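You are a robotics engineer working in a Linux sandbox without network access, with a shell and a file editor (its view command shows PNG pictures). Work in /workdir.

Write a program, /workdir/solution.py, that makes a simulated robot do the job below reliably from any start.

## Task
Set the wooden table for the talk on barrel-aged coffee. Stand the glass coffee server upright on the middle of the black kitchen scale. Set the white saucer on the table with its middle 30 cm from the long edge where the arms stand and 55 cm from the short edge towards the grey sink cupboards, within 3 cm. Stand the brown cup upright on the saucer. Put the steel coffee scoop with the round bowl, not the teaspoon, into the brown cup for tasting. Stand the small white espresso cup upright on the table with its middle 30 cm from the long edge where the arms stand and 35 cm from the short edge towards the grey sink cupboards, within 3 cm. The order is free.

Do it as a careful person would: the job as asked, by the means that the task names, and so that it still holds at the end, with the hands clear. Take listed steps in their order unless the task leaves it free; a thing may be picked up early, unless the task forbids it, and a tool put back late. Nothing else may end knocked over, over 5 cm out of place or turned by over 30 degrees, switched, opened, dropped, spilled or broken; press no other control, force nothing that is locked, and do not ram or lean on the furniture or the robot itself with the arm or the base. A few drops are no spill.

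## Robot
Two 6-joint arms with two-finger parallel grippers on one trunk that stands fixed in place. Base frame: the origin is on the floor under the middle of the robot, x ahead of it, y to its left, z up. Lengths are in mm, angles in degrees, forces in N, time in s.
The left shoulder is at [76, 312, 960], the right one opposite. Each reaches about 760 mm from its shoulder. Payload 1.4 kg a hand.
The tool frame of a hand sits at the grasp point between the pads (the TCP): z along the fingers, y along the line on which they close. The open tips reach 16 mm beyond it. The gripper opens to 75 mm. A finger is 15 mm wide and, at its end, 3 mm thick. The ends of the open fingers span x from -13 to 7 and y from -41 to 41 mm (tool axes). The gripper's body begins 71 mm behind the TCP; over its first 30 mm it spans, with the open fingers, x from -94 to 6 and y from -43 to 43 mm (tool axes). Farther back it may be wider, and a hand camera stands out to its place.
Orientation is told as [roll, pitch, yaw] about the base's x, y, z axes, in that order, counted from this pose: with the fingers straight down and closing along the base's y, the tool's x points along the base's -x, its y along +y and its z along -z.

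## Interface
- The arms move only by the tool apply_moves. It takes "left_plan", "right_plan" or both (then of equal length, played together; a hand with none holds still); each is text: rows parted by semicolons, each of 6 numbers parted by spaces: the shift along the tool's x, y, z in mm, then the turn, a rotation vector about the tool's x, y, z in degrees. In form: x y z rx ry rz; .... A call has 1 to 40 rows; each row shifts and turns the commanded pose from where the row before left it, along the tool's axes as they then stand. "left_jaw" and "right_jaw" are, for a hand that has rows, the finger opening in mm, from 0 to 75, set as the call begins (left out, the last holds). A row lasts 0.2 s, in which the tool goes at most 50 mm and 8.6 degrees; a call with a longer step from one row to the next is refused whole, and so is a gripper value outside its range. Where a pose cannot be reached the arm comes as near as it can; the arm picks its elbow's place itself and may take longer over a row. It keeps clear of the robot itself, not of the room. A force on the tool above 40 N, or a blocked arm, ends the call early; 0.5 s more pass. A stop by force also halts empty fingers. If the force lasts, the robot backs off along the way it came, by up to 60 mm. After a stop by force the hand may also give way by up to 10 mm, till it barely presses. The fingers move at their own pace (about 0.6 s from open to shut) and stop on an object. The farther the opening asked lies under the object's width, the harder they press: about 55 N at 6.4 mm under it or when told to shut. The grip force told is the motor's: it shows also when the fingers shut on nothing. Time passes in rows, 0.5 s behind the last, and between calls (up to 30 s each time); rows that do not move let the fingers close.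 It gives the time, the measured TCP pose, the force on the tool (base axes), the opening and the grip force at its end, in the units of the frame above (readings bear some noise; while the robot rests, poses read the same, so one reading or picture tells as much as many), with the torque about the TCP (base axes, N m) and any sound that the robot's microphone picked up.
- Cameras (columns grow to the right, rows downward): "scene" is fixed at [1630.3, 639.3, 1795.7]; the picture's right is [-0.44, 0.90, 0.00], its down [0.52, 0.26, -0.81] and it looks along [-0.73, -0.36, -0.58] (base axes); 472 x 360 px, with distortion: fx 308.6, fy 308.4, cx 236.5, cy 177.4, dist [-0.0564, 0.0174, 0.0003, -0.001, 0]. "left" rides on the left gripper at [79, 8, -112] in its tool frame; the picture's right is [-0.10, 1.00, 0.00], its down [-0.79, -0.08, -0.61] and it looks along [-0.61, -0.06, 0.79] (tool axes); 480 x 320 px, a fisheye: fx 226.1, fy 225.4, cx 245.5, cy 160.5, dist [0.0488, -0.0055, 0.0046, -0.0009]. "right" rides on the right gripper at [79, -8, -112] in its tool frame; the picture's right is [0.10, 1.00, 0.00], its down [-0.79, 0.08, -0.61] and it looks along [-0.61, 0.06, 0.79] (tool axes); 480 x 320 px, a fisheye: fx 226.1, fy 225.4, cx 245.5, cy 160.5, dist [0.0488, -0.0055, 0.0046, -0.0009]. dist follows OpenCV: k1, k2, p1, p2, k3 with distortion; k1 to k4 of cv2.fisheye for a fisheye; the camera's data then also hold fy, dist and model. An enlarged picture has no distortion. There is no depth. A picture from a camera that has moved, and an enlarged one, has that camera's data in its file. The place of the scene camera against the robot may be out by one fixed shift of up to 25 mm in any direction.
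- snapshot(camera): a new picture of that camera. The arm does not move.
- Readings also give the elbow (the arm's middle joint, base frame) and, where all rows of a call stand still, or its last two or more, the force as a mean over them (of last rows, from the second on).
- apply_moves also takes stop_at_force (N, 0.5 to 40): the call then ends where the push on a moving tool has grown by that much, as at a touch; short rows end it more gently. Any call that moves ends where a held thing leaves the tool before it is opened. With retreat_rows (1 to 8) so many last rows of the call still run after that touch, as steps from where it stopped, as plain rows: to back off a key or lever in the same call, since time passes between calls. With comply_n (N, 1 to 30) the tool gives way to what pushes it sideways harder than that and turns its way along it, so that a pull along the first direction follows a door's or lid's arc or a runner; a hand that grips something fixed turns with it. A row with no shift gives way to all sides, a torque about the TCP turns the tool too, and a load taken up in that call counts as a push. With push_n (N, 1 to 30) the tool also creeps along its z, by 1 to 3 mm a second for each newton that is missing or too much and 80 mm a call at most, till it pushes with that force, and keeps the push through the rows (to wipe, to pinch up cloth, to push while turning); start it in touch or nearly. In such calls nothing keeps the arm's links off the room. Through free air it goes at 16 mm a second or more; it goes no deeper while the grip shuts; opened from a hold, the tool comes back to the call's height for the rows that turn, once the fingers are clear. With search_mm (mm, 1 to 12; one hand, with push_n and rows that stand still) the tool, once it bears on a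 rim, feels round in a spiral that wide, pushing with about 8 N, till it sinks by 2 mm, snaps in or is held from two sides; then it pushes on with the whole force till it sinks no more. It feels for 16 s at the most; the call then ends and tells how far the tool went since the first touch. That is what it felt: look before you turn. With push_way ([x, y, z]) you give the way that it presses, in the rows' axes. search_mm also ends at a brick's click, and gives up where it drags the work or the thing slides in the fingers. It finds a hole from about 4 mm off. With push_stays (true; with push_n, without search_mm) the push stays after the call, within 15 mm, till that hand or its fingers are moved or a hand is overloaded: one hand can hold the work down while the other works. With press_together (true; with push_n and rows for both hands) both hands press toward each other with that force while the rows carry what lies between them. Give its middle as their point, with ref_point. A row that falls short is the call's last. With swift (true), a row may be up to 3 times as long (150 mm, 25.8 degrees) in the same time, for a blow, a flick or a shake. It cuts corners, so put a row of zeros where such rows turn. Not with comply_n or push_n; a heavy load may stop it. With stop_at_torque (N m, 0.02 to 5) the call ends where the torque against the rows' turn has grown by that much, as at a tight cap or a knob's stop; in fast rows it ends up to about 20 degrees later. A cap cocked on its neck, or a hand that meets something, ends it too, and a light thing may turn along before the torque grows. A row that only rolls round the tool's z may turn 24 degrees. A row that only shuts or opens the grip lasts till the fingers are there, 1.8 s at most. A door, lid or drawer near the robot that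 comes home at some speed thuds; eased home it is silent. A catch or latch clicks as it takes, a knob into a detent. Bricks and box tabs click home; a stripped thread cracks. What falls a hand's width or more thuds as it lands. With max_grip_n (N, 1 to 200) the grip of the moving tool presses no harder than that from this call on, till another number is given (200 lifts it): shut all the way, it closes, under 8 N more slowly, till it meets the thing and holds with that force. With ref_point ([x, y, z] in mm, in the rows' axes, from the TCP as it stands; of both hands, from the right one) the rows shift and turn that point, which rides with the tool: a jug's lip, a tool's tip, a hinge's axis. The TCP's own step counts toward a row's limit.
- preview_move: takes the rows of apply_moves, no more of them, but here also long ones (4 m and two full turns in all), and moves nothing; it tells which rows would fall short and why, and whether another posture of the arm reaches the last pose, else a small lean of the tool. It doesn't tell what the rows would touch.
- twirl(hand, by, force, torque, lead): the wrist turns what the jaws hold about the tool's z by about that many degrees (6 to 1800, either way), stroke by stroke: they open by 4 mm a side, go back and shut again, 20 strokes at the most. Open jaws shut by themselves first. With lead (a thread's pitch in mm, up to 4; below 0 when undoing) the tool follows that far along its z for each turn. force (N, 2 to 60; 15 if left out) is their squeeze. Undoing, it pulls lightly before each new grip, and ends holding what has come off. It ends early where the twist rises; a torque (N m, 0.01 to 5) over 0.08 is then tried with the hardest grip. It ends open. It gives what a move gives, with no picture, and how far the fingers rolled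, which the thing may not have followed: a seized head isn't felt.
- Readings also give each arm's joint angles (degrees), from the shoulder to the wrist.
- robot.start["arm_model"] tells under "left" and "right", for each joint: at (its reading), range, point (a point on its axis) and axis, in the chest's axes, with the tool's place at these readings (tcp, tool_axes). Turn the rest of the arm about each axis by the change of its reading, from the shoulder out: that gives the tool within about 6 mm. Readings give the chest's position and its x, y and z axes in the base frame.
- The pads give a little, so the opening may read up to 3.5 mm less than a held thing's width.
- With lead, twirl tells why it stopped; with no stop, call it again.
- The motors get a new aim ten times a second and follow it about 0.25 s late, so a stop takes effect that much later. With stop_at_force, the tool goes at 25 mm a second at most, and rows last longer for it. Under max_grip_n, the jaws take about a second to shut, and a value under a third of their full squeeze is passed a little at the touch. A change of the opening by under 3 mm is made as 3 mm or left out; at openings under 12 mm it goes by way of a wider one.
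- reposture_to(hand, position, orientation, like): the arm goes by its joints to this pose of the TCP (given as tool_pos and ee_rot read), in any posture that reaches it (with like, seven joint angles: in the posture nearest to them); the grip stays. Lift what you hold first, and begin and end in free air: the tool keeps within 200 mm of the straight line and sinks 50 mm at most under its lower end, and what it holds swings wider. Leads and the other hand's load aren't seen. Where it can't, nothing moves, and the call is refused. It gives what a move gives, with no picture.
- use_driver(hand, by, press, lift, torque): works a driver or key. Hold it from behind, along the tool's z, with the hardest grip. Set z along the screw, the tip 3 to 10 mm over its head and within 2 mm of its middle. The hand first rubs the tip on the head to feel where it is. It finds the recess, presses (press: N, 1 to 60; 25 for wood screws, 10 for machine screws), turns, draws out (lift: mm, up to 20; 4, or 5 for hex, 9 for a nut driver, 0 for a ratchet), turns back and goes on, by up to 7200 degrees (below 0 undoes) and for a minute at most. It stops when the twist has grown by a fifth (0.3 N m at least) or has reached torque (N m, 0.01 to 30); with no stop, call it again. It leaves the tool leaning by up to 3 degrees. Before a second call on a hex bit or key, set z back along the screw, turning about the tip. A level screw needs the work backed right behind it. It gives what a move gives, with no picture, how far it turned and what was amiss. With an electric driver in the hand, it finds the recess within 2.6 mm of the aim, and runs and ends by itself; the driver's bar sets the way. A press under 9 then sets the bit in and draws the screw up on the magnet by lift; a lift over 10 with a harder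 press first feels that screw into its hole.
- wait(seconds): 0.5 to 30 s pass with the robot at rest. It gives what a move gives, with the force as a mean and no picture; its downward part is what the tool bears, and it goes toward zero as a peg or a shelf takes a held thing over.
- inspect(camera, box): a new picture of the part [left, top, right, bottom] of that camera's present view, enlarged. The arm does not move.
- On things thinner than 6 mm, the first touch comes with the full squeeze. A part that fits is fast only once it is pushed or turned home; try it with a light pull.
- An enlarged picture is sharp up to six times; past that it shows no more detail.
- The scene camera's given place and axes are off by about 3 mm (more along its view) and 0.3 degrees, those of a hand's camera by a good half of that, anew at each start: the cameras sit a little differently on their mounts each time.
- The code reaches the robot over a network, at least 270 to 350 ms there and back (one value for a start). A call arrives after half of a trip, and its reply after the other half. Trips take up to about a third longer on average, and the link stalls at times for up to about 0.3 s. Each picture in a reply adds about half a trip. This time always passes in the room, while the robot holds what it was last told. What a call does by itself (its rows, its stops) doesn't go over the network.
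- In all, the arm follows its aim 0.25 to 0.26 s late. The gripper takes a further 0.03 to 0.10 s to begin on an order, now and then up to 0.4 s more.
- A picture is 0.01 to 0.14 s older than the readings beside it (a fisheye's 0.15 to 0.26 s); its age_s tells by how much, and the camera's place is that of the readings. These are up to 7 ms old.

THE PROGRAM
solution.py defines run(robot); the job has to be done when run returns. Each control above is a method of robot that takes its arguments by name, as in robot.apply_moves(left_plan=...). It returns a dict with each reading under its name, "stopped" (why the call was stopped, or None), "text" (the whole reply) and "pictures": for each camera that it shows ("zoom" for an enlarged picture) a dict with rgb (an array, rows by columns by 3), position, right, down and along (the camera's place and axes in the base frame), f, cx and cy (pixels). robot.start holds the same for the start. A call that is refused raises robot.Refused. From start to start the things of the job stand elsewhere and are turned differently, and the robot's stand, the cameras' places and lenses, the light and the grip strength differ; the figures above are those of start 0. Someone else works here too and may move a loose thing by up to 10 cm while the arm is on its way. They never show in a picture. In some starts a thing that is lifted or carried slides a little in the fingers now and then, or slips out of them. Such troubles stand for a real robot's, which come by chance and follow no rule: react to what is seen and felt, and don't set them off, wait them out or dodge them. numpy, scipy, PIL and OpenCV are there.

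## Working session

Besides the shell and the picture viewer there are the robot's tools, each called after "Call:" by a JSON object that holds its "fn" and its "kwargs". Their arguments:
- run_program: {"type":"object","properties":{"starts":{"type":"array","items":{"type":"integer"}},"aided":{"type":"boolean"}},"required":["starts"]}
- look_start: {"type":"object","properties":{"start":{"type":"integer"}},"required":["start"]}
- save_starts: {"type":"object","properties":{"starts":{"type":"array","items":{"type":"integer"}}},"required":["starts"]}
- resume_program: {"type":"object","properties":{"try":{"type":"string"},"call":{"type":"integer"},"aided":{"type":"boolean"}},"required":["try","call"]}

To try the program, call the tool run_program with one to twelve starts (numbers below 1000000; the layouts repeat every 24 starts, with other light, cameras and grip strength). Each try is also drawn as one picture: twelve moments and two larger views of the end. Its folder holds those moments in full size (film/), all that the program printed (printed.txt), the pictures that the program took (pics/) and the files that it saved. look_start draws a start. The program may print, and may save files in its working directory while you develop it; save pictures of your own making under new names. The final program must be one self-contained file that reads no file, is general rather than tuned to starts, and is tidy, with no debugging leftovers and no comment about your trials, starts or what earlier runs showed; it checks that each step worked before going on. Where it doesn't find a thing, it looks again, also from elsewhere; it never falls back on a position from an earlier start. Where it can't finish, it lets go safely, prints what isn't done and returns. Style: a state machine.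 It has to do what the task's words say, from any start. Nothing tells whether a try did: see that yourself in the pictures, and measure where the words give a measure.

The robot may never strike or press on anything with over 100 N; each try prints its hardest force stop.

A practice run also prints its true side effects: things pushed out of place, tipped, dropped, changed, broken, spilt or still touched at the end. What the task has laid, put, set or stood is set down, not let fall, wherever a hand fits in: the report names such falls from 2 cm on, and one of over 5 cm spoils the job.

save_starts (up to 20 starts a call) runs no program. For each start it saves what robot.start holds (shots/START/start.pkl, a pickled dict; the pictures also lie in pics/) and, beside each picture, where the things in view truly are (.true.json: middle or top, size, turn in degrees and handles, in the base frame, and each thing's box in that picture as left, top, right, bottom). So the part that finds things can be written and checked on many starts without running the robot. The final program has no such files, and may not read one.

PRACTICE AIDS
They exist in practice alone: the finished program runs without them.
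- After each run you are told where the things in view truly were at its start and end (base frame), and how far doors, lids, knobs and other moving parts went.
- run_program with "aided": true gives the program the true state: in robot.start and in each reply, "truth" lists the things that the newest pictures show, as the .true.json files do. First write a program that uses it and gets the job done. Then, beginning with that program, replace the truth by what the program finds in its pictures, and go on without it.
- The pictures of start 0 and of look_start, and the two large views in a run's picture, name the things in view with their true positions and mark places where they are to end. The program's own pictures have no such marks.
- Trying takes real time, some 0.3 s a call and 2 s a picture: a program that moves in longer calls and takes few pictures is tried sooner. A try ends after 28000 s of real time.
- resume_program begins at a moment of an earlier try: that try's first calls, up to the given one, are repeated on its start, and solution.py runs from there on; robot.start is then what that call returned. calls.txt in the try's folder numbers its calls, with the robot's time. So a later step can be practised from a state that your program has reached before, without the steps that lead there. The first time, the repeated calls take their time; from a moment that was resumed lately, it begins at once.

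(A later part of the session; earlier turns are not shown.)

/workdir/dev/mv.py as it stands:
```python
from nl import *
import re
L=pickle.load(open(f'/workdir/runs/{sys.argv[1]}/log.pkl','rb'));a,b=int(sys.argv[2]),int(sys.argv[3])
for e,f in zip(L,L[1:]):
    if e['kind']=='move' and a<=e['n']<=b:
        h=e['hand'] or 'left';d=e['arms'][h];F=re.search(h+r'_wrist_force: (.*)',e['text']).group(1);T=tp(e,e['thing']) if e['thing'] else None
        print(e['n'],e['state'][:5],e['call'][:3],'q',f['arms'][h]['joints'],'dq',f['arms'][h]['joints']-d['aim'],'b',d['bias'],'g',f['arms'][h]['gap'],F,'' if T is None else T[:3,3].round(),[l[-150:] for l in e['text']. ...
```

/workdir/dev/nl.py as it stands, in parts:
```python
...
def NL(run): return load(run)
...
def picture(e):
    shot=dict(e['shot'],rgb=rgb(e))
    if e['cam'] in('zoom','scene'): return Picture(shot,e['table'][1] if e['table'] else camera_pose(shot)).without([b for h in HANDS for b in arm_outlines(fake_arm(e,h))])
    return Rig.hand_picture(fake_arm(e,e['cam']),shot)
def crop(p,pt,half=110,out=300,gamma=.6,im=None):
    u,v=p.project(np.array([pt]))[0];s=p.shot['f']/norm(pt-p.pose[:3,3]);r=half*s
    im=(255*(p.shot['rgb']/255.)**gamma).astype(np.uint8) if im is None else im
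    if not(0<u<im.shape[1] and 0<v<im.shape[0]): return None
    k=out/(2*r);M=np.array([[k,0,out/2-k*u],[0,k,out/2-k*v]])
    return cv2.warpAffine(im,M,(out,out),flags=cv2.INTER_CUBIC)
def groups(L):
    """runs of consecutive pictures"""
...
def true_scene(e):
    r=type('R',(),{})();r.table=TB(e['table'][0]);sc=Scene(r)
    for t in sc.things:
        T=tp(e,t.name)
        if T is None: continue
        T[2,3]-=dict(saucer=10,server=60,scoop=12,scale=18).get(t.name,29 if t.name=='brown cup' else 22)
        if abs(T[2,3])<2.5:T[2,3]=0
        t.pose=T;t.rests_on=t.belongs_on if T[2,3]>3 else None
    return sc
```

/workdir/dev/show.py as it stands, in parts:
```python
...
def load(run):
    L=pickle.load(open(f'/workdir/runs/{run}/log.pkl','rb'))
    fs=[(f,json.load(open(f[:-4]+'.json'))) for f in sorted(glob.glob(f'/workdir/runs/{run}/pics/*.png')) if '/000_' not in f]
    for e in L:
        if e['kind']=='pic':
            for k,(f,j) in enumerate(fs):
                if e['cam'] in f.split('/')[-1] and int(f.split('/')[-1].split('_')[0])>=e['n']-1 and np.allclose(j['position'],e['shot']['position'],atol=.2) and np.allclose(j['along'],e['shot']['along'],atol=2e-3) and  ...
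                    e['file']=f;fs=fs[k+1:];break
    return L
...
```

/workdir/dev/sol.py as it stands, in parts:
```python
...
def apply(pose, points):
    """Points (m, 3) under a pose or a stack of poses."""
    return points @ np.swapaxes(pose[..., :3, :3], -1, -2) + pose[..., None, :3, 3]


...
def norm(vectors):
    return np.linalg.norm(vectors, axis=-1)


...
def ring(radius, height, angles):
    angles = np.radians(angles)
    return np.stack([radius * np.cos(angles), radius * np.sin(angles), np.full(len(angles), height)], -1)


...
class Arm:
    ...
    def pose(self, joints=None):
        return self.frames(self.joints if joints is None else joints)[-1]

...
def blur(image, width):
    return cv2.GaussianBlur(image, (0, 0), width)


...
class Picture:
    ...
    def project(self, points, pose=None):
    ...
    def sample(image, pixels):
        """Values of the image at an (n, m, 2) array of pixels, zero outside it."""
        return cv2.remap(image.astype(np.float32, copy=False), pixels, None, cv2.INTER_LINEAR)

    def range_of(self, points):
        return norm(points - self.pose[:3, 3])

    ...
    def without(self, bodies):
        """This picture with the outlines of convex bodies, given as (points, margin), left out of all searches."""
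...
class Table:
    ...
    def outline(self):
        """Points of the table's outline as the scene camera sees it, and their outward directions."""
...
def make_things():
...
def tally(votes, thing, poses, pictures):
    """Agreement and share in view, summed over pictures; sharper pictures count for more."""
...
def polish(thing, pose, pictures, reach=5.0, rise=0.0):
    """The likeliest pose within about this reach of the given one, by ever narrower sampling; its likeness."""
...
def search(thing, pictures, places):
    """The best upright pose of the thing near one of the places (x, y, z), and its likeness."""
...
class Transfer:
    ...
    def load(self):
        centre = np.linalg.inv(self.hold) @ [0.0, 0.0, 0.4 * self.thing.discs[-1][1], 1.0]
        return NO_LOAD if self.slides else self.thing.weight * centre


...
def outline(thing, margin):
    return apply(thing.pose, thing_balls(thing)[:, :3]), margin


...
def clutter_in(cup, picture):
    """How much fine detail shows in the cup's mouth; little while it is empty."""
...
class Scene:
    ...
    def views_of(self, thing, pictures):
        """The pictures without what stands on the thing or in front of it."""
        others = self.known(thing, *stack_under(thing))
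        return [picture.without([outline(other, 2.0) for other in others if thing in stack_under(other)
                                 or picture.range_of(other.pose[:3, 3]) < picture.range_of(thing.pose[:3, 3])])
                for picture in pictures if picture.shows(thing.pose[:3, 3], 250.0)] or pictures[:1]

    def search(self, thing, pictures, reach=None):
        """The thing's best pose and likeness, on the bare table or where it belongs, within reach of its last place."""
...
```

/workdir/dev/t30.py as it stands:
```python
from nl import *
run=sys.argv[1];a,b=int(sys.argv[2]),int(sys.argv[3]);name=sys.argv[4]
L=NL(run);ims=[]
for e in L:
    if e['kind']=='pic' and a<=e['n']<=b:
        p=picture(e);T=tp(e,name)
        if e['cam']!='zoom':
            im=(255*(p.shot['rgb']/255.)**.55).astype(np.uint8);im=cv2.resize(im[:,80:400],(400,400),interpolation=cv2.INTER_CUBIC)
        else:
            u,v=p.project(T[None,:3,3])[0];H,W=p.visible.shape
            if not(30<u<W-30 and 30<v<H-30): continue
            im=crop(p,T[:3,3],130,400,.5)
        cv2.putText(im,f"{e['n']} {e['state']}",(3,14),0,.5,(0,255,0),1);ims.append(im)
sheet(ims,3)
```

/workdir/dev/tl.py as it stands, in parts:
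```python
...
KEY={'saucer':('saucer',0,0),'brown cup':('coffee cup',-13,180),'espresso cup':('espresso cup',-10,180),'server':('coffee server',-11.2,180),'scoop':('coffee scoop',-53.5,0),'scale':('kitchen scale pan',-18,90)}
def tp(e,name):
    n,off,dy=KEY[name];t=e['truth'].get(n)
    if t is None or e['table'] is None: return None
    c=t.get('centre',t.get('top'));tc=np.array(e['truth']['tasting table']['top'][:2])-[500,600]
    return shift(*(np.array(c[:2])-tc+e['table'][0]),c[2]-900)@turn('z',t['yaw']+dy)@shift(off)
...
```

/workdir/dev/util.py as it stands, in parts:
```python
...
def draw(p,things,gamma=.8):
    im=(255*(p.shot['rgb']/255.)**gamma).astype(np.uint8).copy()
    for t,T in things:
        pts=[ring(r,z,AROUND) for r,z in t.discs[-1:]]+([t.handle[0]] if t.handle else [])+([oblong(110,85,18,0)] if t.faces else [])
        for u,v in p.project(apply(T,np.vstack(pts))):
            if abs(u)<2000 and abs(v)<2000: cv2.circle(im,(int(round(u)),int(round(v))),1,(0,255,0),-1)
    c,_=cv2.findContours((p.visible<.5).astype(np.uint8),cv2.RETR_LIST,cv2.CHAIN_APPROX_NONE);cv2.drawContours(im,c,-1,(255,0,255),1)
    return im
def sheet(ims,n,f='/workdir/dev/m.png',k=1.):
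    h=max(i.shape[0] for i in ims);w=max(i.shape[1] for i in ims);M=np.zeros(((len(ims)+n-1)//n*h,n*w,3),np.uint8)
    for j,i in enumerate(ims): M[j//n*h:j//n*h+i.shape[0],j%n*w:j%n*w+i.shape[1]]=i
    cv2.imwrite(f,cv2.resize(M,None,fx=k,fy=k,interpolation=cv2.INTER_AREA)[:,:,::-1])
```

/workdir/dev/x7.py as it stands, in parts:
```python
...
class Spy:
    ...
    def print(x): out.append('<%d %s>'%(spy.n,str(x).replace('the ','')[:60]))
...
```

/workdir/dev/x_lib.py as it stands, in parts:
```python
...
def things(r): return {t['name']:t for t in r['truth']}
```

```bash
cd /workdir/dev; cat > t34.py <<'E'
from nl import *
for run in sys.argv[1:]:
    L=pickle.load(open(f'/workdir/runs/{run}/log.pkl','rb'));out=[]
    for e,f in zip(L[12:],L[13:]):
        for name in KEY:
            a,b=tp(e,name),tp(f,name)
            if a is None or b is None: continue
            d=b[:3,3]-a[:3,3]
            if norm(d)>6 and not (f['thing']==name and f['state'] in('lift','carry','set_down')):
                out.append(f"{f['n']}:{f['state'][:5]}/{(f['thing'] or '')[:3]} {name[:3]}{d.round().astype(int)}")
    print(run[4:],' '.join(out)[:520])
E
python3 t34.py 013_start{26,27,29,30,31,32,33,34,35,36,37}
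```

```text
start26 18:look_/ sau[12  2  0] 18:look_/ bro[12  2  0] 18:look_/ esp[12  2  0] 18:look_/ ser[12  2  0] 18:look_/ sco[12  2  0] 18:look_/ sca[12  2  0] 172:let_g/ser ser[-27 -12   0] 566:let_g/ser ser[-4  0 -5]
start27 220:let_g/ser ser[-3 -3 -5]
start29 174:grasp/ser ser[9 5 2] 222:grasp/ser ser[10  6  2] 269:grasp/ser ser[7 5 1]
start30 
start31 19:look_/ sau[0 9 0] 19:look_/ bro[0 9 0] 19:look_/ esp[0 9 0] 19:look_/ ser[0 9 0] 19:look_/ sco[0 9 0] 19:look_/ sca[0 9 0] 154:let_g/ser ser[-4  5 -8]
start32 18:look_/ sau[9 0 0] 18:look_/ bro[9 0 0] 18:look_/ esp[9 0 0] 18:look_/ ser[9 0 0] 18:look_/ sco[9 0 0] 18:look_/ sca[9 0 0] 312:let_g/ser ser[-4  2 -5] 347:grasp/ser ser[ 2 -6  2]
start33 404:let_g/ser ser[-7 -1 -6] 489:grasp/ser ser[ 5 -4  2]
start34 
start35 451:let_g/ser ser[-4  4 -6] 591:let_g/sco sco[11 -9 -4]
start36 340:let_g/ser ser[-3 -5 -5] 533:let_g/ser ser[-4 -4 -5] 894:let_g/sco sco[11  1  0]
start37 268:let_g/sco sco[11 -1 -6]
```

```bash
cd /workdir/dev; python3 mv.py 013_start26 712 730 | cut -c1-250;  python3 t30.py 013_start26 715 728 scoop
```

```text
717 appro app q [ 33.4  47.3 -37.5  71.3  27.4  87.9] dq [ 0.1 -0.7 -0.3  0.3 -0.1 -0.1] b [0. 0. 0. 0. 0. 0.] g 36.0 [-6.9, -4.6, -0.7] [453. 609.  12.] []
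718 appro app q [ 33.4  47.4 -36.8  70.7  27.4  88.2] dq [ 0.1 -0.6  0.4 -0.3 -0.1  0.2] b [-0.1  0.6  0.3 -0.2  0.1  0.1] g 36.0 [-4.9, -1.5, -0.2] [453. 609.  12.] []
719 appro app q [ 33.2  48.6 -37.1  71.2  27.6  88. ] dq [-0.1  0.6  0.1  0.2  0.1  0. ] b [-0.2  1.1 -0.   0.   0.2 -0.1] g 36.0 [-6.5, -2.2, -1.5] [453. 609.  12.] []
722 grasp app q [ 35.7  58.7 -49.1  80.2  27.7  90.1] dq [-0.7 -0.7  1.6 -0.7  0.3 -0.3] b [-0.2  1.1 -0.   0.   0.2 -0.1] g 36.0 [-7.5, -6.1, -0.2] [453. 609.  12.] []
723 grasp app q [ 36.1  60.2 -52.2  82.   27.3  90.2] dq [-0.3  0.8 -1.5  1.1 -0.1 -0.2] b [ 0.3  1.7 -1.3  0.6 -0.   0.1] g 36.0 [-7.1, -5.1, -0.8] [453. 609.  12.] []
724 grasp app q [ 36.2  60.  -51.9  81.6  27.4  90.4] dq [-0.2  0.6 -1.2  0.7 -0.   0. ] b [ 0.5  1.1 -0.1 -0.3  0.1  0.3] g 35.8 [-1.3, -3.0, 3.0] [453. 609.  12.] []
727 grasp app q [ 36.3  60.  -51.9  81.6  27.4  90.5] dq [-0.1  0.6 -1.2  0.7 -0.   0.1] b [ 0.5  1.1 -0.1 -0.3  0.1  0.3] g 31.0 [1.4, -0.8, 1.7] [454. 610.  12.] []
728 grasp app q [ 36.3  60.  -51.9  81.6  27.4  90.5] dq [-0.1  0.6 -1.2  0.7 -0.   0.1] b [ 0.5  1.1 -0.1 -0.3  0.1  0.3] g 31.0 [1.6, -0.7, 3.0] [454. 610.  12.] []
729 let_g app q [ 36.3  60.  -51.8  81.6  27.6  90.4] dq [-0.1  0.6 -1.1  0.7  0.2  0. ] b [ 0.5  1.1 -0.1 -0.3  0.1  0.3] g 35.8 [2.7, -0.7, 3.0] [454. 610.  12.] []
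730 let_g app q [ 36.3  60.  -51.8  81.6  27.6  90.4] dq [-0.1  0.6 -1.1  0.7  0.2  0. ] b [ 0.5  1.1 -0.1 -0.3  0.1  0.3] g 35.8 [2.6, 0.5, 3.5] [454. 610.  12.] []
```

View /workdir/dev/m.png

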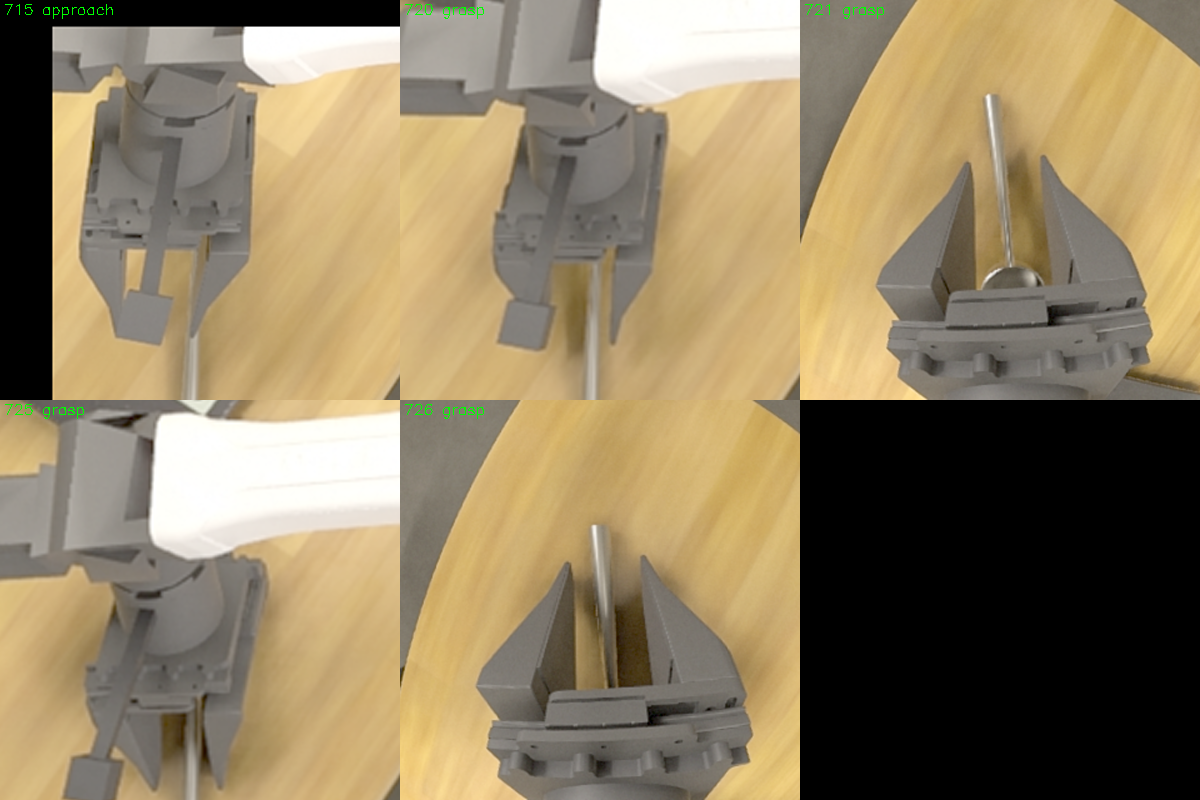

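```bash
cd /workdir/dev; python3 mv.py 013_start26 130 175 | cut -c1-220; python3 tl.py 013_start26 | sed -n '/^1[3-9][0-9] /p' | cut -c1-150
```

```text
130 grasp app q [-23.1 -10.3  40.1  53.1  62.9 -75.4] dq [-0.1  0.3 -0.4  0.3 -0.4 -0.1] b [0. 0. 0. 0. 0. 0.] g 25.6 [2.5, -5.0, 1.0] [399. 330.  60.] []
131 grasp app q [-23.  -10.7  40.4  52.8  62.9 -75.1] dq [-0.  -0.1 -0.1  0.  -0.4  0.2] b [ 0.1 -0.2  0.3 -0.2  0.3  0.1] g 25.6 [1.7, -3.3, 1.6] [399. 330.  60.] []
134 grasp app q [-22.9 -10.8  40.7  52.3  63.  -74.1] dq [ 0.1 -0.2  0.2 -0.5 -0.3  1.2] b [ 0.1 -0.2  0.3 -0.2  0.3  0.1] g 11.2 [2.0, -1.7, 0.4] [398. 331.  60.] []
135 grasp app q [-22.9 -10.8  40.7  52.3  63.  -74.1] dq [ 0.1 -0.2  0.2 -0.5 -0.3  1.2] b [ 0.1 -0.2  0.3 -0.2  0.3  0.1] g 11.2 [1.8, -3.3, 0.9] [398. 331.  60.] []
136 lift app q [-22.9 -10.9  40.9  51.7  63.5 -74.7] dq [ 0.1 -0.3  0.4 -1.1  0.2  0.6] b [ 0.1 -0.2  0.3 -0.2  0.3  0.1] g 11.2 [0.8, -0.8, -5.4] [398. 332.  60.] []
137 lift app q [-22.8 -13.2  30.4  63.9  63.4 -73.6] dq [-0.1  0.2  1.3 -1.5  0.2 -0. ] b [ 0.1 -0.2  0.3 -0.2  0.3  0.1] g 10.6 [0.8, -0.2, -10.7] [397. 338. 109.] []
138 lift app q [-22.7 -13.4  29.5  64.9  63.4 -73.3] dq [ 0.  -0.   0.4 -0.5  0.2  0.3] b [ 0.1 -0.4 -0.7  0.9  0.1  0.1] g 10.6 [-0.1, -0.8, -9.8] [396. 339. 113.] []
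148 carry app q [  7.2  31.6 -23.8  36.8  52.6 -33.5] dq [ 0.2 -1.3  1.  -0.8  0.  -0.1] b [ 0.1 -0.4 -0.7  0.9  0.1  0.1] g 10.4 [-10.2, -0.7, -9.7] [634. 497. 136.] []
149 carry app q [  7.   33.3 -25.5  38.4  52.6 -33.7] dq [ 0.   0.4 -0.7  0.8  0.  -0.3] b [-0.1  0.7 -1.5  1.6  0.1  0.1] g 10.4 [-13.6, 0.0, -11.5] [636. 497. 128.] []
159 set_d app q [  7.   33.5 -14.1  24.7  52.7 -33.7] dq [ 0.   0.2 -2.6  0.8  0.1 -0.3] b [-0.1  0.7 -1.5  1.6  0.1  0.1] g 10.4 [2.6, 0.2, -2.0] [643. 498.  83.] []
160 set_d app q [  7.   33.3 -12.4  21.7  53.3 -33.6] dq [ 0.   0.  -0.9 -2.2  0.7 -0.2] b [-0.1  0.5  0.6  0.9  0.   0.3] g 10.4 [6.3, -0.3, -0.6] [646. 500.  82.] []
161 set_d app q [  7.   33.3 -11.7  21.3  53.5 -34. ] dq [ 0.   0.  -0.2 -2.6  0.9 -0.6] b [-0.1  0.5  0.6  0.9  0.   0.3] g 10.4 [0.4, -0.4, -0.2] [645. 501.  82.] []
163 set_d app q [  7.   33.2 -11.7  21.1  53.7 -34.1] dq [ 0.  -0.1 -0.2 -2.8  1.1 -0.7] b [-0.1  0.5  0.6  0.9  0.   0.3] g 10.4 [1.5, 0.0, -3.7] [645. 501.  82.] []
164 set_d app q [  7.   33.2 -13.2  24.3  53.7 -34.3] dq [ 0.   0.3  0.5 -2.1  1.1 -0.9] b [-0.1  0.5  0.6  0.9  0.   0.3] g 10.4 [-3.3, 0.4, -5.9] [641. 500.  83.] []
165 set_d app q [  6.2  32.5 -12.2  24.7  54.3 -35.3] dq [ 0.4  1.  -0.6 -2.3  0.9 -0.4] b [-0.1  0.5  0.6  0.9  0.   0.3] g 10.4 [8.2, 1.9, -2.7] [638. 496.  82.] []
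166 set_d app q [  5.8  32.5 -10.7  22.2  55.6 -35.3] dq [-0.   0.7 -1.3 -2.3  2.2 -0.4] b [-0.1  0.5  0.6  0.9  0.   0.3] g 10.4 [9.4, -0.5, -1.7] [638. 496.  81.] []
167 set_d app q [  5.9  31.8  -9.4  21.4  55.2 -35.8] dq [ 0.1 -0.   0.  -3.1  1.8 -0.9] b [-0.1  0.   1.6  2.7 -1.7  0.7] g 10.4 [8.2, 0.2, -2.9] [637. 495.  81.] []
168 set_d app q [  6.   31.3  -8.8  21.7  54.3 -35.1] dq [ 0.2 -0.5  0.6 -2.8  0.9 -0.2] b [-0.1  0.   1.6  2.7 -1.7  0.7] g 10.4 [2.4, 0.7, 1.9] [635. 494.  82.] []
170 let_g app q [  5.9  31.3  -8.1  24.2  52.7 -34.8] dq [ 0.1 -0.5  1.3 -0.3 -0.7  0.1] b [-0.1  0.   1.6  2.7 -1.7  0.7] g 26.5 [1.4, 0.7, 0.5] [635. 490.  78.] []
171 let_g app q [  5.9  31.3  -8.1  24.2  52.7 -34.8] dq [ 0.1 -0.5  1.3 -0.3 -0.7  0.1] b [-0.1  0.   1.6  2.7 -1.7  0.7] g 26.5 [0.8, -0.5, -0.1] [635. 490.  78.] []
172 let_g app q [  0.9  29.3  -8.   36.5  54.7 -41.2] dq [ 0.2  0.7  2.1  1.9 -2.   1. ] b [-0.1  0.   1.6  2.7 -1.7  0.7] g 26.5 [0.9, 1.5, -2.3] [608. 479.  78.] []
173 back_ app q [  0.9  22.3  -9.8  35.3  56.2 -41.9] dq [ 0.2  0.7  0.3  0.7 -0.5  0.3] b [0. 0. 0. 0. 0. 0.] g 26.5 [0.9, -0.1, -2.7] [608. 479.  78.] []
174 park app q [ 75.2 -29.8  29.7  50.5  -0.2   0.4] dq [ 0.2  0.2 -0.3  0.5 -0.2  0.4] b [0. 0. 0. 0. 0. 0.] g 26.5 [-1.2, 4.0, 4.2]  []
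136 203 lift server left  ser(398,332,60|178)e[3 2 -2 z-1] 
137 206 lift server left  ser(397,338,109|-177)e[2 9 3 z-1] 
138 206 lift server left  ser(396,339,113|-177)e[1 10 3 z-1] 
139 0 lift server left  ser(396,339,113|-177)e[-1 9 3 z59] 
148 216 carry server left  ser(634,497,136|-167)e[238 167 13 z59] 
149 217 carry server left  ser(636,497,128|-167)e[240 167 13 z59] 
150 0 carry server left  ser(636,497,128|-167)e[-1 9 5 z77] 
159 225 set_down server left  ser(643,498,83|-167)e[6 10 5 z77] 
160 226 set_down server left  ser(646,500,82|-167)e[9 12 5 z77] 
162 0 set_down server left  ser(645,501,82|-166)e[8 12 7 z18] 
164 233 set_down server left  ser(641,500,83|-166)e[4 11 7 z18] 
165 234 set_down server left  ser(638,496,82|-166)e[1 7 7 z18] 
168 240 set_down server left  ser(635,494,82|-166)e[-2 5 7 z18] 
170 242 let_go server left  ser(635,490,78|-167)e[-2 2 6 z18] 
172 245 let_go server left  ser(608,479,78|-150)e[-29 -10 23 z18] 
184 261 look_around None   ser(608,479,78|-150)e[4 1 -16 z18] 
```

```bash
cd /workdir/dev; python3 mv.py 013_start30 205 219 | cut -c1-220;  python3 t30.py 013_start30 207 217 server
```

```text
207 appro app q [-48.6  11.5  22.9  -4.2  40.  -28.8] dq [-0.2 -0.5  0.1 -0.2  0.   0. ] b [0. 0. 0. 0. 0. 0.] g 26.2 [-1.5, 1.5, 0.7] [518.  74.  60.] []
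208 appro app q [-48.4  11.9  22.9  -3.9  39.9 -28.9] dq [-0.  -0.1  0.1  0.1 -0.1 -0.1] b [ 0.2  0.4 -0.1  0.2 -0.  -0. ] g 26.2 [-2.6, 1.4, 0.2] [518.  74.  60.] []
211 grasp app q [-48.2  11.9  22.9  -3.9  39.8 -28.5] dq [ 0.1  0.1 -0.3  0.3  0.1  0.1] b [ 0.2  0.4 -0.1  0.2 -0.  -0. ] g 26.2 [-0.8, 0.5, -0.2] [518.  74.  60.] []
212 grasp app q [-43.8  19.6  18.2  -7.6  36.2 -25.9] dq [-0.  -0.1  0.4  1.1  0.4 -0.2] b [ 0.2  0.4 -0.1  0.2 -0.  -0. ] g 26.2 [-3.3, 1.8, 0.1] [518.  74.  60.] []
213 grasp app q [-43.7  19.6  18.2  -9.3  35.7 -25.6] dq [ 0.1 -0.1  0.4 -0.6 -0.1  0.1] b [ 0.2  0.5 -0.4 -0.7 -0.3  0.2] g 26.2 [-4.0, 1.6, -0.1] [518.  74.  60.] []
216 grasp app q [-43.7  19.9  17.7  -9.2  35.7 -25.7] dq [ 0.1  0.2 -0.1 -0.5 -0.1 -0. ] b [ 0.2  0.5 -0.4 -0.7 -0.3  0.2] g 0.0 [-3.3, 3.2, 0.2] [518.  74.  60.] []
217 grasp app q [-43.7  19.9  17.7  -9.2  35.7 -25.7] dq [ 0.1  0.2 -0.1 -0.5 -0.1 -0. ] b [ 0.2  0.5 -0.4 -0.7 -0.3  0.2] g 0.0 [-2.7, 3.1, 0.6] [518.  74.  60.] []
218 let_g app q [-43.6  19.9  17.6  -9.2  35.7 -25.7] dq [ 0.2  0.2 -0.2 -0.5 -0.1 -0. ] b [ 0.2  0.5 -0.4 -0.7 -0.3  0.2] g 25.9 [-2.2, 1.6, 0.7] [518.  74.  60.] []
219 let_g app q [-43.6  19.9  17.6  -9.2  35.7 -25.7] dq [ 0.2  0.2 -0.2 -0.5 -0.1 -0. ] b [ 0.2  0.5 -0.4 -0.7 -0.3  0.2] g 25.9 [-2.9, 1.1, 0.2] [518.  74.  60.] []
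```

View /workdir/dev/m.png

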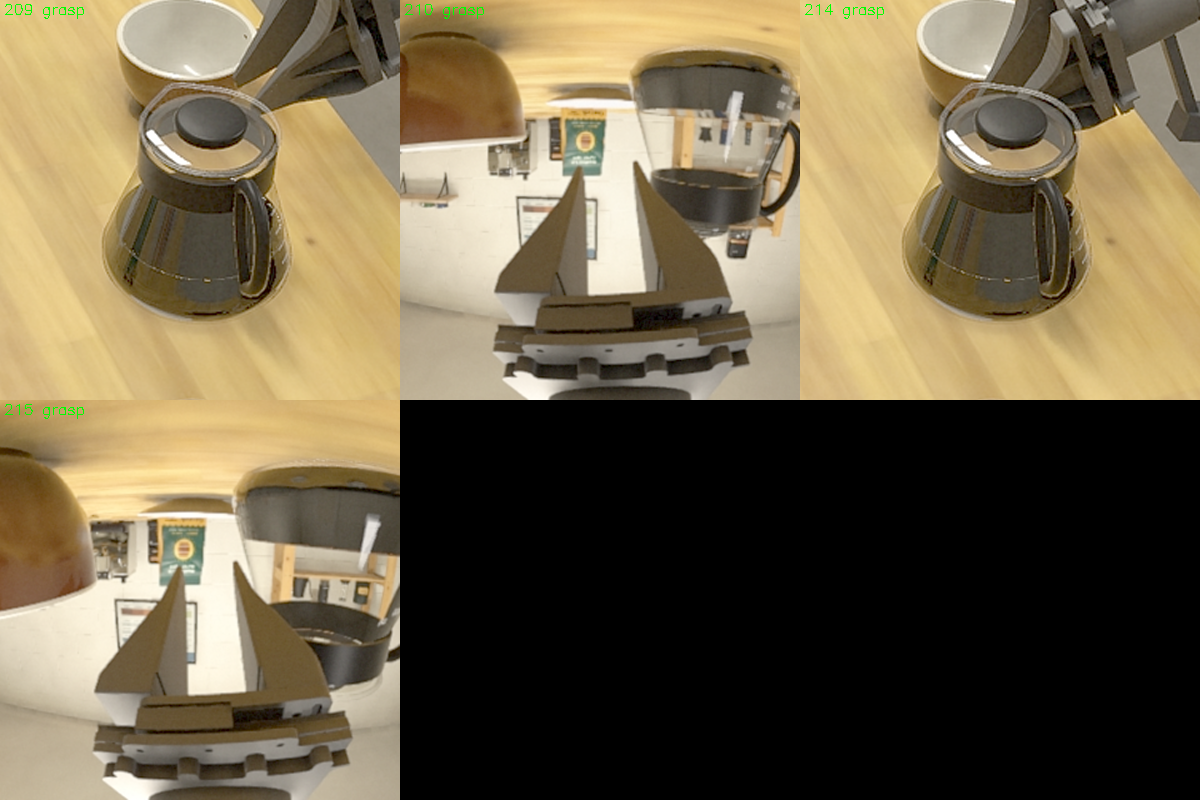

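```bash
cd /workdir/dev; python3 tl.py 013_start30 | sed -n '/^1[6-9][0-9] /p;/^20[0-9] /p' | cut -c1-150; echo; python3 tl.py 013_start27 | grep "sco" | cut -c1-170 | tail -8; python3 tl.py 013_start33 | grep "sco" | cut -c1-170| tail -8; cat > t35.py <<'E'
from nl import *
ims=[]
for run in sys.argv[1:]:
    L=NL(run);prev=None
    for e,f in zip(L,L[1:]):
        if e['kind']=='pic' and e['cam']=='zoom' and e['state']=='survey' and e['rests']['scoop'] and f['state']!='survey':
            p=picture(e);cup=make_things()[2];cup.pose=e['poses']['brown cup']
            v=clutter_in(cup,p);im=crop(p,cup.pose[:3,3]+[0,0,40],100,300,.7);cv2.putText(im,f"{run[-2:]} {e['n']} {v:.3f}",(3,14),0,.5,(0,255,0),1);ims.append(im)
sheet(ims,4)
E
python3 t35.py 013_start{28,35,36,37}
```

```text
173 273 carry server left  ser(516,73,63|93)e[4 -6 -2 z1] 
175 276 carry server left  ser(518,73,67|94)e[7 -6 -1 z1] 
176 277 carry server left  ser(516,74,64|94)e[5 -5 -1 z1] 
177 280 carry server left  ser(517,73,67|94)e[6 -6 -1 z1] 
178 281 carry server left  ser(516,74,64|94)e[5 -5 -1 z1] 
182 287 set_down server left  ser(520,73,62|94)e[9 -6 -1 z1] 
184 0 set_down server left  ser(520,73,62|94)e[10 2 4 z0] 
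198 314 approach server left  ser(518,74,60|94)e[1 1 -154 z-0] 

13 20 look_around None   sau(730,3,10|-70)None bro(457,-69,29|-10)None esp(509,-372,22|176)None ser(517,83,60|-1)None sco(452,333,12|-48)None sca(677,301,18|0)None 
40 110 approach espresso cup right  sau(730,3,10|-70)e[1 2 0 z0] bro(457,-69,29|-10)e[2 -0 0 z-0] esp(509,-372,22|176)e[2 -1 -2 z0] ser(517,83,60|-1)e[0 2 -1 z0] sco(452,
479 623 park None   sco(452,333,12|-48)e[-71 77 -172 z-0] 
489 633 look_around None   sco(452,333,12|-48)e[-2 0 0 z0] 
526 704 park None   sco(452,333,12|-48)e[-73 79 -174 z-0] 
536 714 look_around None   sco(452,333,12|-48)e[-2 0 1 z0] 
624 854 park None   sco(452,333,12|-48)e[-72 77 -175 z-0] 
634 864 look_around None   sco(452,333,12|-48)e[-2 0 1 z0] 
6 0 unfold None   sau(738,111,10|-28)None bro(401,-109,29|38)None esp(562,-274,22|114)None ser(462,102,60|44)None sco(355,277,12|1)None sca(652,310,18|0)None 
39 107 approach espresso cup right  sau(740,110,10|-28)e[1 -3 0 z-0] bro(403,-110,29|38)e[1 -3 0 z0] esp(564,-274,22|114)e[1 -3 -2 z0] ser(464,101,60|44)e[1 -3 -0 z-0] sc
99 174 approach server left  sco(357,276,12|1)e[-3 1 -1 z-0] 
139 216 carry server left  sco(357,276,12|1)e[-119 14 -164 z-0] 
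162 244 look_around None   sco(357,276,12|1)e[-10 1 -0 z0] 
187 308 approach server left  sco(357,276,12|1)e[-2 -1 -1 z0] 
257 399 approach server left  sco(357,276,12|1)e[-10 1 -0 z0] Traceback (most recent call last):
  File "/workdir/dev/t35.py", line 7, in <module>
    p=picture(e);cup=make_things()[2];cup.pose=e['poses']['brown cup']
  File "/workdir/dev/nl.py", line 9, in picture
    shot=dict(e['shot'],rgb=rgb(e))
                            ~~~^^^
  File "/workdir/dev/show.py", line 11, in rgb
    def rgb(e): return cv2.imread(e['file'])[:,:,::-1].copy()
                                  ~^^^^^^^^
KeyError: 'file'
```

View /workdir/dev/m.png

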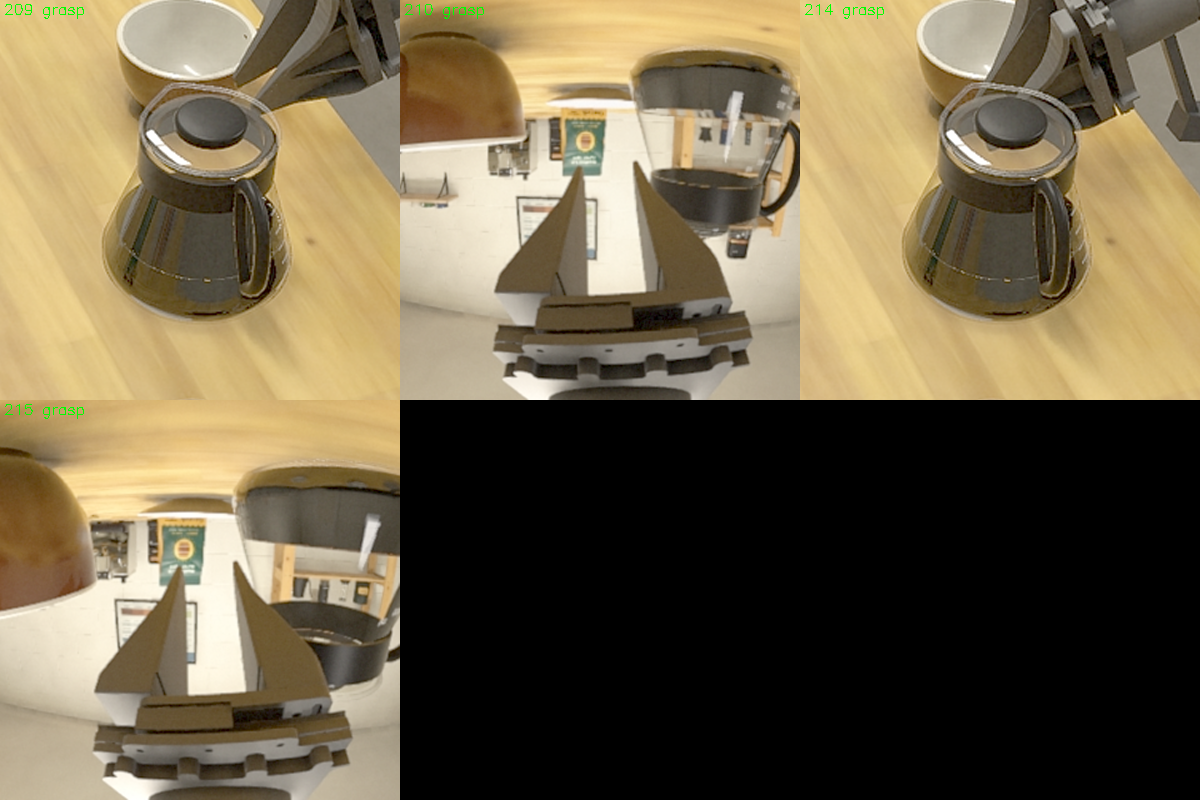

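```bash
cd /workdir/dev; for s in 28 35 36 37; do ls ../runs/013_start$s/pics/*.png | wc -l; ls ../runs/013_start$s/pics/*.png | tail -1; done; python3 - <<'E'
from nl import *
for s in (28,35,36,37):
    L=NL(f'013_start{s}');print(s,sum(e['kind']=='pic' for e in L),[e['n'] for e in L if e['kind']=='pic' and 'file' not in e][:10])
E
df -h /workdir | tail -1; du -sh /workdir/runs
```

```text
352
../runs/013_start28/pics/670_zoom.png
407
../runs/013_start35/pics/649_zoom.png
575
../runs/013_start36/pics/998_right.png
187
../runs/013_start37/pics/387_zoom.png
28 349 []
35 404 []
36 572 [949, 951, 953, 954, 955, 956, 957, 958, 959, 960]
37 184 []
/dev/vda        252G  3.1G   79G   4% /
1.7G	/workdir/runs
```

```bash
cd /workdir/dev; sed -i "s#for f in sorted(glob.glob(f'/workdir/runs/{run}/pics/\*.png')) if '/000_' not in f\]#for f in sorted(glob.glob(f'/workdir/runs/{run}/pics/*.png'),key=lambda f:int(f.split('/')[-1].split('_')[0])) if '/000_' not in f]#" show.py; python3 t35.py 013_start{28,35,36,37}
```

```text
(no output)
```

View /workdir/dev/m.png

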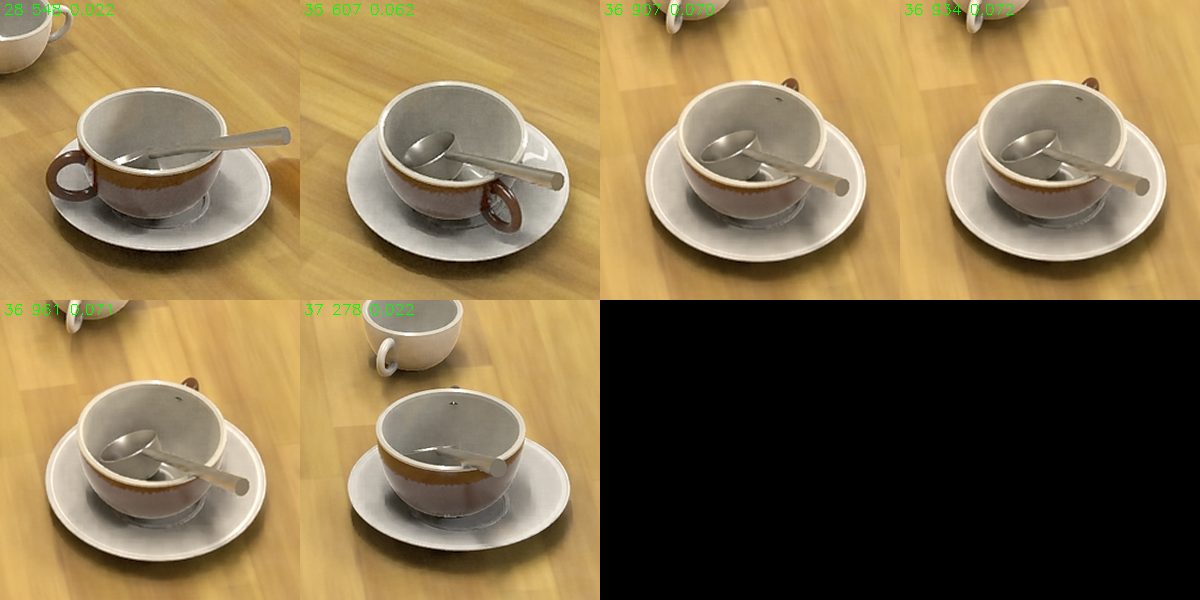

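```bash
cd /workdir/dev; cat > t36.py <<'E'
from nl import *
ims=[]
def clut(cup,p,q,a,b,R=39.):
    mouth=np.vstack([ring(r,58.,np.arange(0.,360.,4.)) for r in np.arange(4.,R,2.)])
    mm=p.shot['f']/p.range_of(cup.pose[:3,3]);l=p.channels['light']
    d=abs(blur(l,a*mm)-blur(l,b*mm));px=p.project(apply(cup.pose,mouth)[None])
    return np.quantile(p.sample(d,px),q),p.sample(p.visible,px).mean(),mm
for run in sys.argv[1:]:
    L=NL(run);seen={}
    for e in L:
        if e['kind']=='pic' and e['state'] in('survey','look_around') and e['table']:
            sc=true_scene(e);cup=sc.things[2];s=sc.things[5]
            if cup.pose is None or s.pose is None: continue
            inn=norm(s.place-cup.place)<40
            p=picture(e);v,vis,mm=clut(cup,p,.85,.8,2.5)
            if vis<.99: continue
            ray=p.pose[:3,3]-cup.pose[:3,3]-[0,0,58];el=np.degrees(np.arcsin(ray[2]/norm(ray)))
            key=(bool(inn),e['cam']=='zoom')
            if el<20 or (e['cam']!='zoom' and el<40): continue
            seen.setdefault(key,[]).append((v,clut(cup,p,.95,.8,2.5)[0],clut(cup,p,.9,1.5,5.,35.)[0],el,mm))
    for k in sorted(seen):
        a=np.array(seen[k]);print(run[-2:],'in ' if k[0] else 'emp','zoom' if k[1] else 'hand',len(a),*['%.3f-%.3f'%(x.min(),x.max()) for x in a.T[:3]],a[:,3].max().round(),a[:,4].max().round(1))
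E
python3 t36.py 013_start{26,27,28,29,31,33,35,36,37}
```

```text
26 emp hand 5 0.008-0.024 0.015-0.058 0.019-0.051 77.0 0.7
26 emp zoom 18 0.022-0.028 0.044-0.046 0.041-0.068 65.0 0.9
27 emp hand 5 0.012-0.023 0.021-0.039 0.029-0.055 76.0 0.6
27 emp zoom 43 0.018-0.021 0.029-0.037 0.049-0.056 44.0 0.8
28 emp hand 10 0.010-0.027 0.019-0.125 0.024-0.095 76.0 0.7
28 emp zoom 18 0.011-0.143 0.018-0.288 0.026-0.329 35.0 0.7
28 in  hand 5 0.059-0.077 0.103-0.130 0.169-0.184 51.0 0.5
28 in  zoom 9 0.023-0.028 0.073-0.087 0.055-0.067 35.0 1.2
29 emp hand 2 0.014-0.014 0.029-0.029 0.030-0.032 72.0 0.6
29 emp zoom 7 0.010-0.011 0.021-0.022 0.018-0.020 36.0 0.6
31 emp hand 2 0.010-0.011 0.016-0.018 0.022-0.027 66.0 0.6
31 emp zoom 24 0.008-0.009 0.017-0.020 0.019-0.023 55.0 0.8
33 emp hand 2 0.012-0.017 0.024-0.028 0.028-0.045 73.0 0.7
33 emp zoom 20 0.008-0.009 0.017-0.020 0.017-0.019 46.0 0.7
35 emp hand 1 0.031-0.031 0.053-0.053 0.062-0.062 45.0 0.7
35 emp zoom 20 0.011-0.013 0.026-0.032 0.021-0.026 44.0 0.8
35 in  zoom 5 0.075-0.084 0.134-0.167 0.147-0.162 44.0 1.1
36 emp hand 2 0.010-0.016 0.016-0.023 0.029-0.041 67.0 0.6
36 emp zoom 51 0.007-0.014 0.017-0.028 0.020-0.031 45.0 0.8
36 in  hand 3 0.043-0.069 0.069-0.131 0.112-0.170 52.0 0.5
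36 in  zoom 18 0.056-0.071 0.109-0.125 0.099-0.113 45.0 1.3
37 emp hand 1 0.018-0.018 0.028-0.028 0.049-0.049 66.0 0.7
37 emp zoom 10 0.009-0.012 0.018-0.031 0.024-0.031 33.0 0.8
37 in  hand 5 0.072-0.099 0.122-0.158 0.169-0.193 53.0 0.5
37 in  zoom 9 0.021-0.024 0.071-0.077 0.048-0.053 33.0 1.4
```

```bash
cd /workdir/dev; cat > t37.py <<'E'
from nl import *
ims=[]
for run,n in(('013_start27',478),('013_start27',525),('013_start33',138)):
    L=NL(run);g=[g for g in groups(L) if g[0]['n']<=n<=g[-1]['n']][0];e=g[0]
    sc=true_scene(e);pics=[picture(x) for x in g];s=sc.things[5];held=sc.things[3]
    if e['holding']: pics=[p.without([outline(held,12.)]) for p in pics]
    views=sc.views_of(s,pics);here,score=polish(s,s.pose,views);el,better=sc.search(s,views,reach=130.)
    print(run,n,score,better,[tally(v,s,P[None],views) for P in(s.pose,el) for v in(body_votes,turn_votes)])
    for p in views:
        c=crop(p,s.pose[:3,3],200,400,1,draw(p,[(s,s.pose),(s,el)]))
        if c is not None: ims.append(c);break
sheet(ims,3)
E
python3 t37.py
```

```text
013_start27 478 0.33612598346339334 0.5541566210936328 [(array([0.]), array([0.])), (array([2.]), array([2.])), (array([0.8]), array([2.5])), (array([0.4]), array([0.4]))]
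013_start27 525 0.34466452053615027 0.5524032863930193 [(array([0.]), array([0.])), (array([2.]), array([2.])), (array([0.7]), array([2.7])), (array([0.5]), array([0.6]))]
013_start33 138 0.33662416430479375 0.5983157580071046 [(array([0.]), array([0.])), (array([0.6]), array([0.6])), (array([0.2]), array([0.7])), (array([0.5]), array([0.5]))]
```

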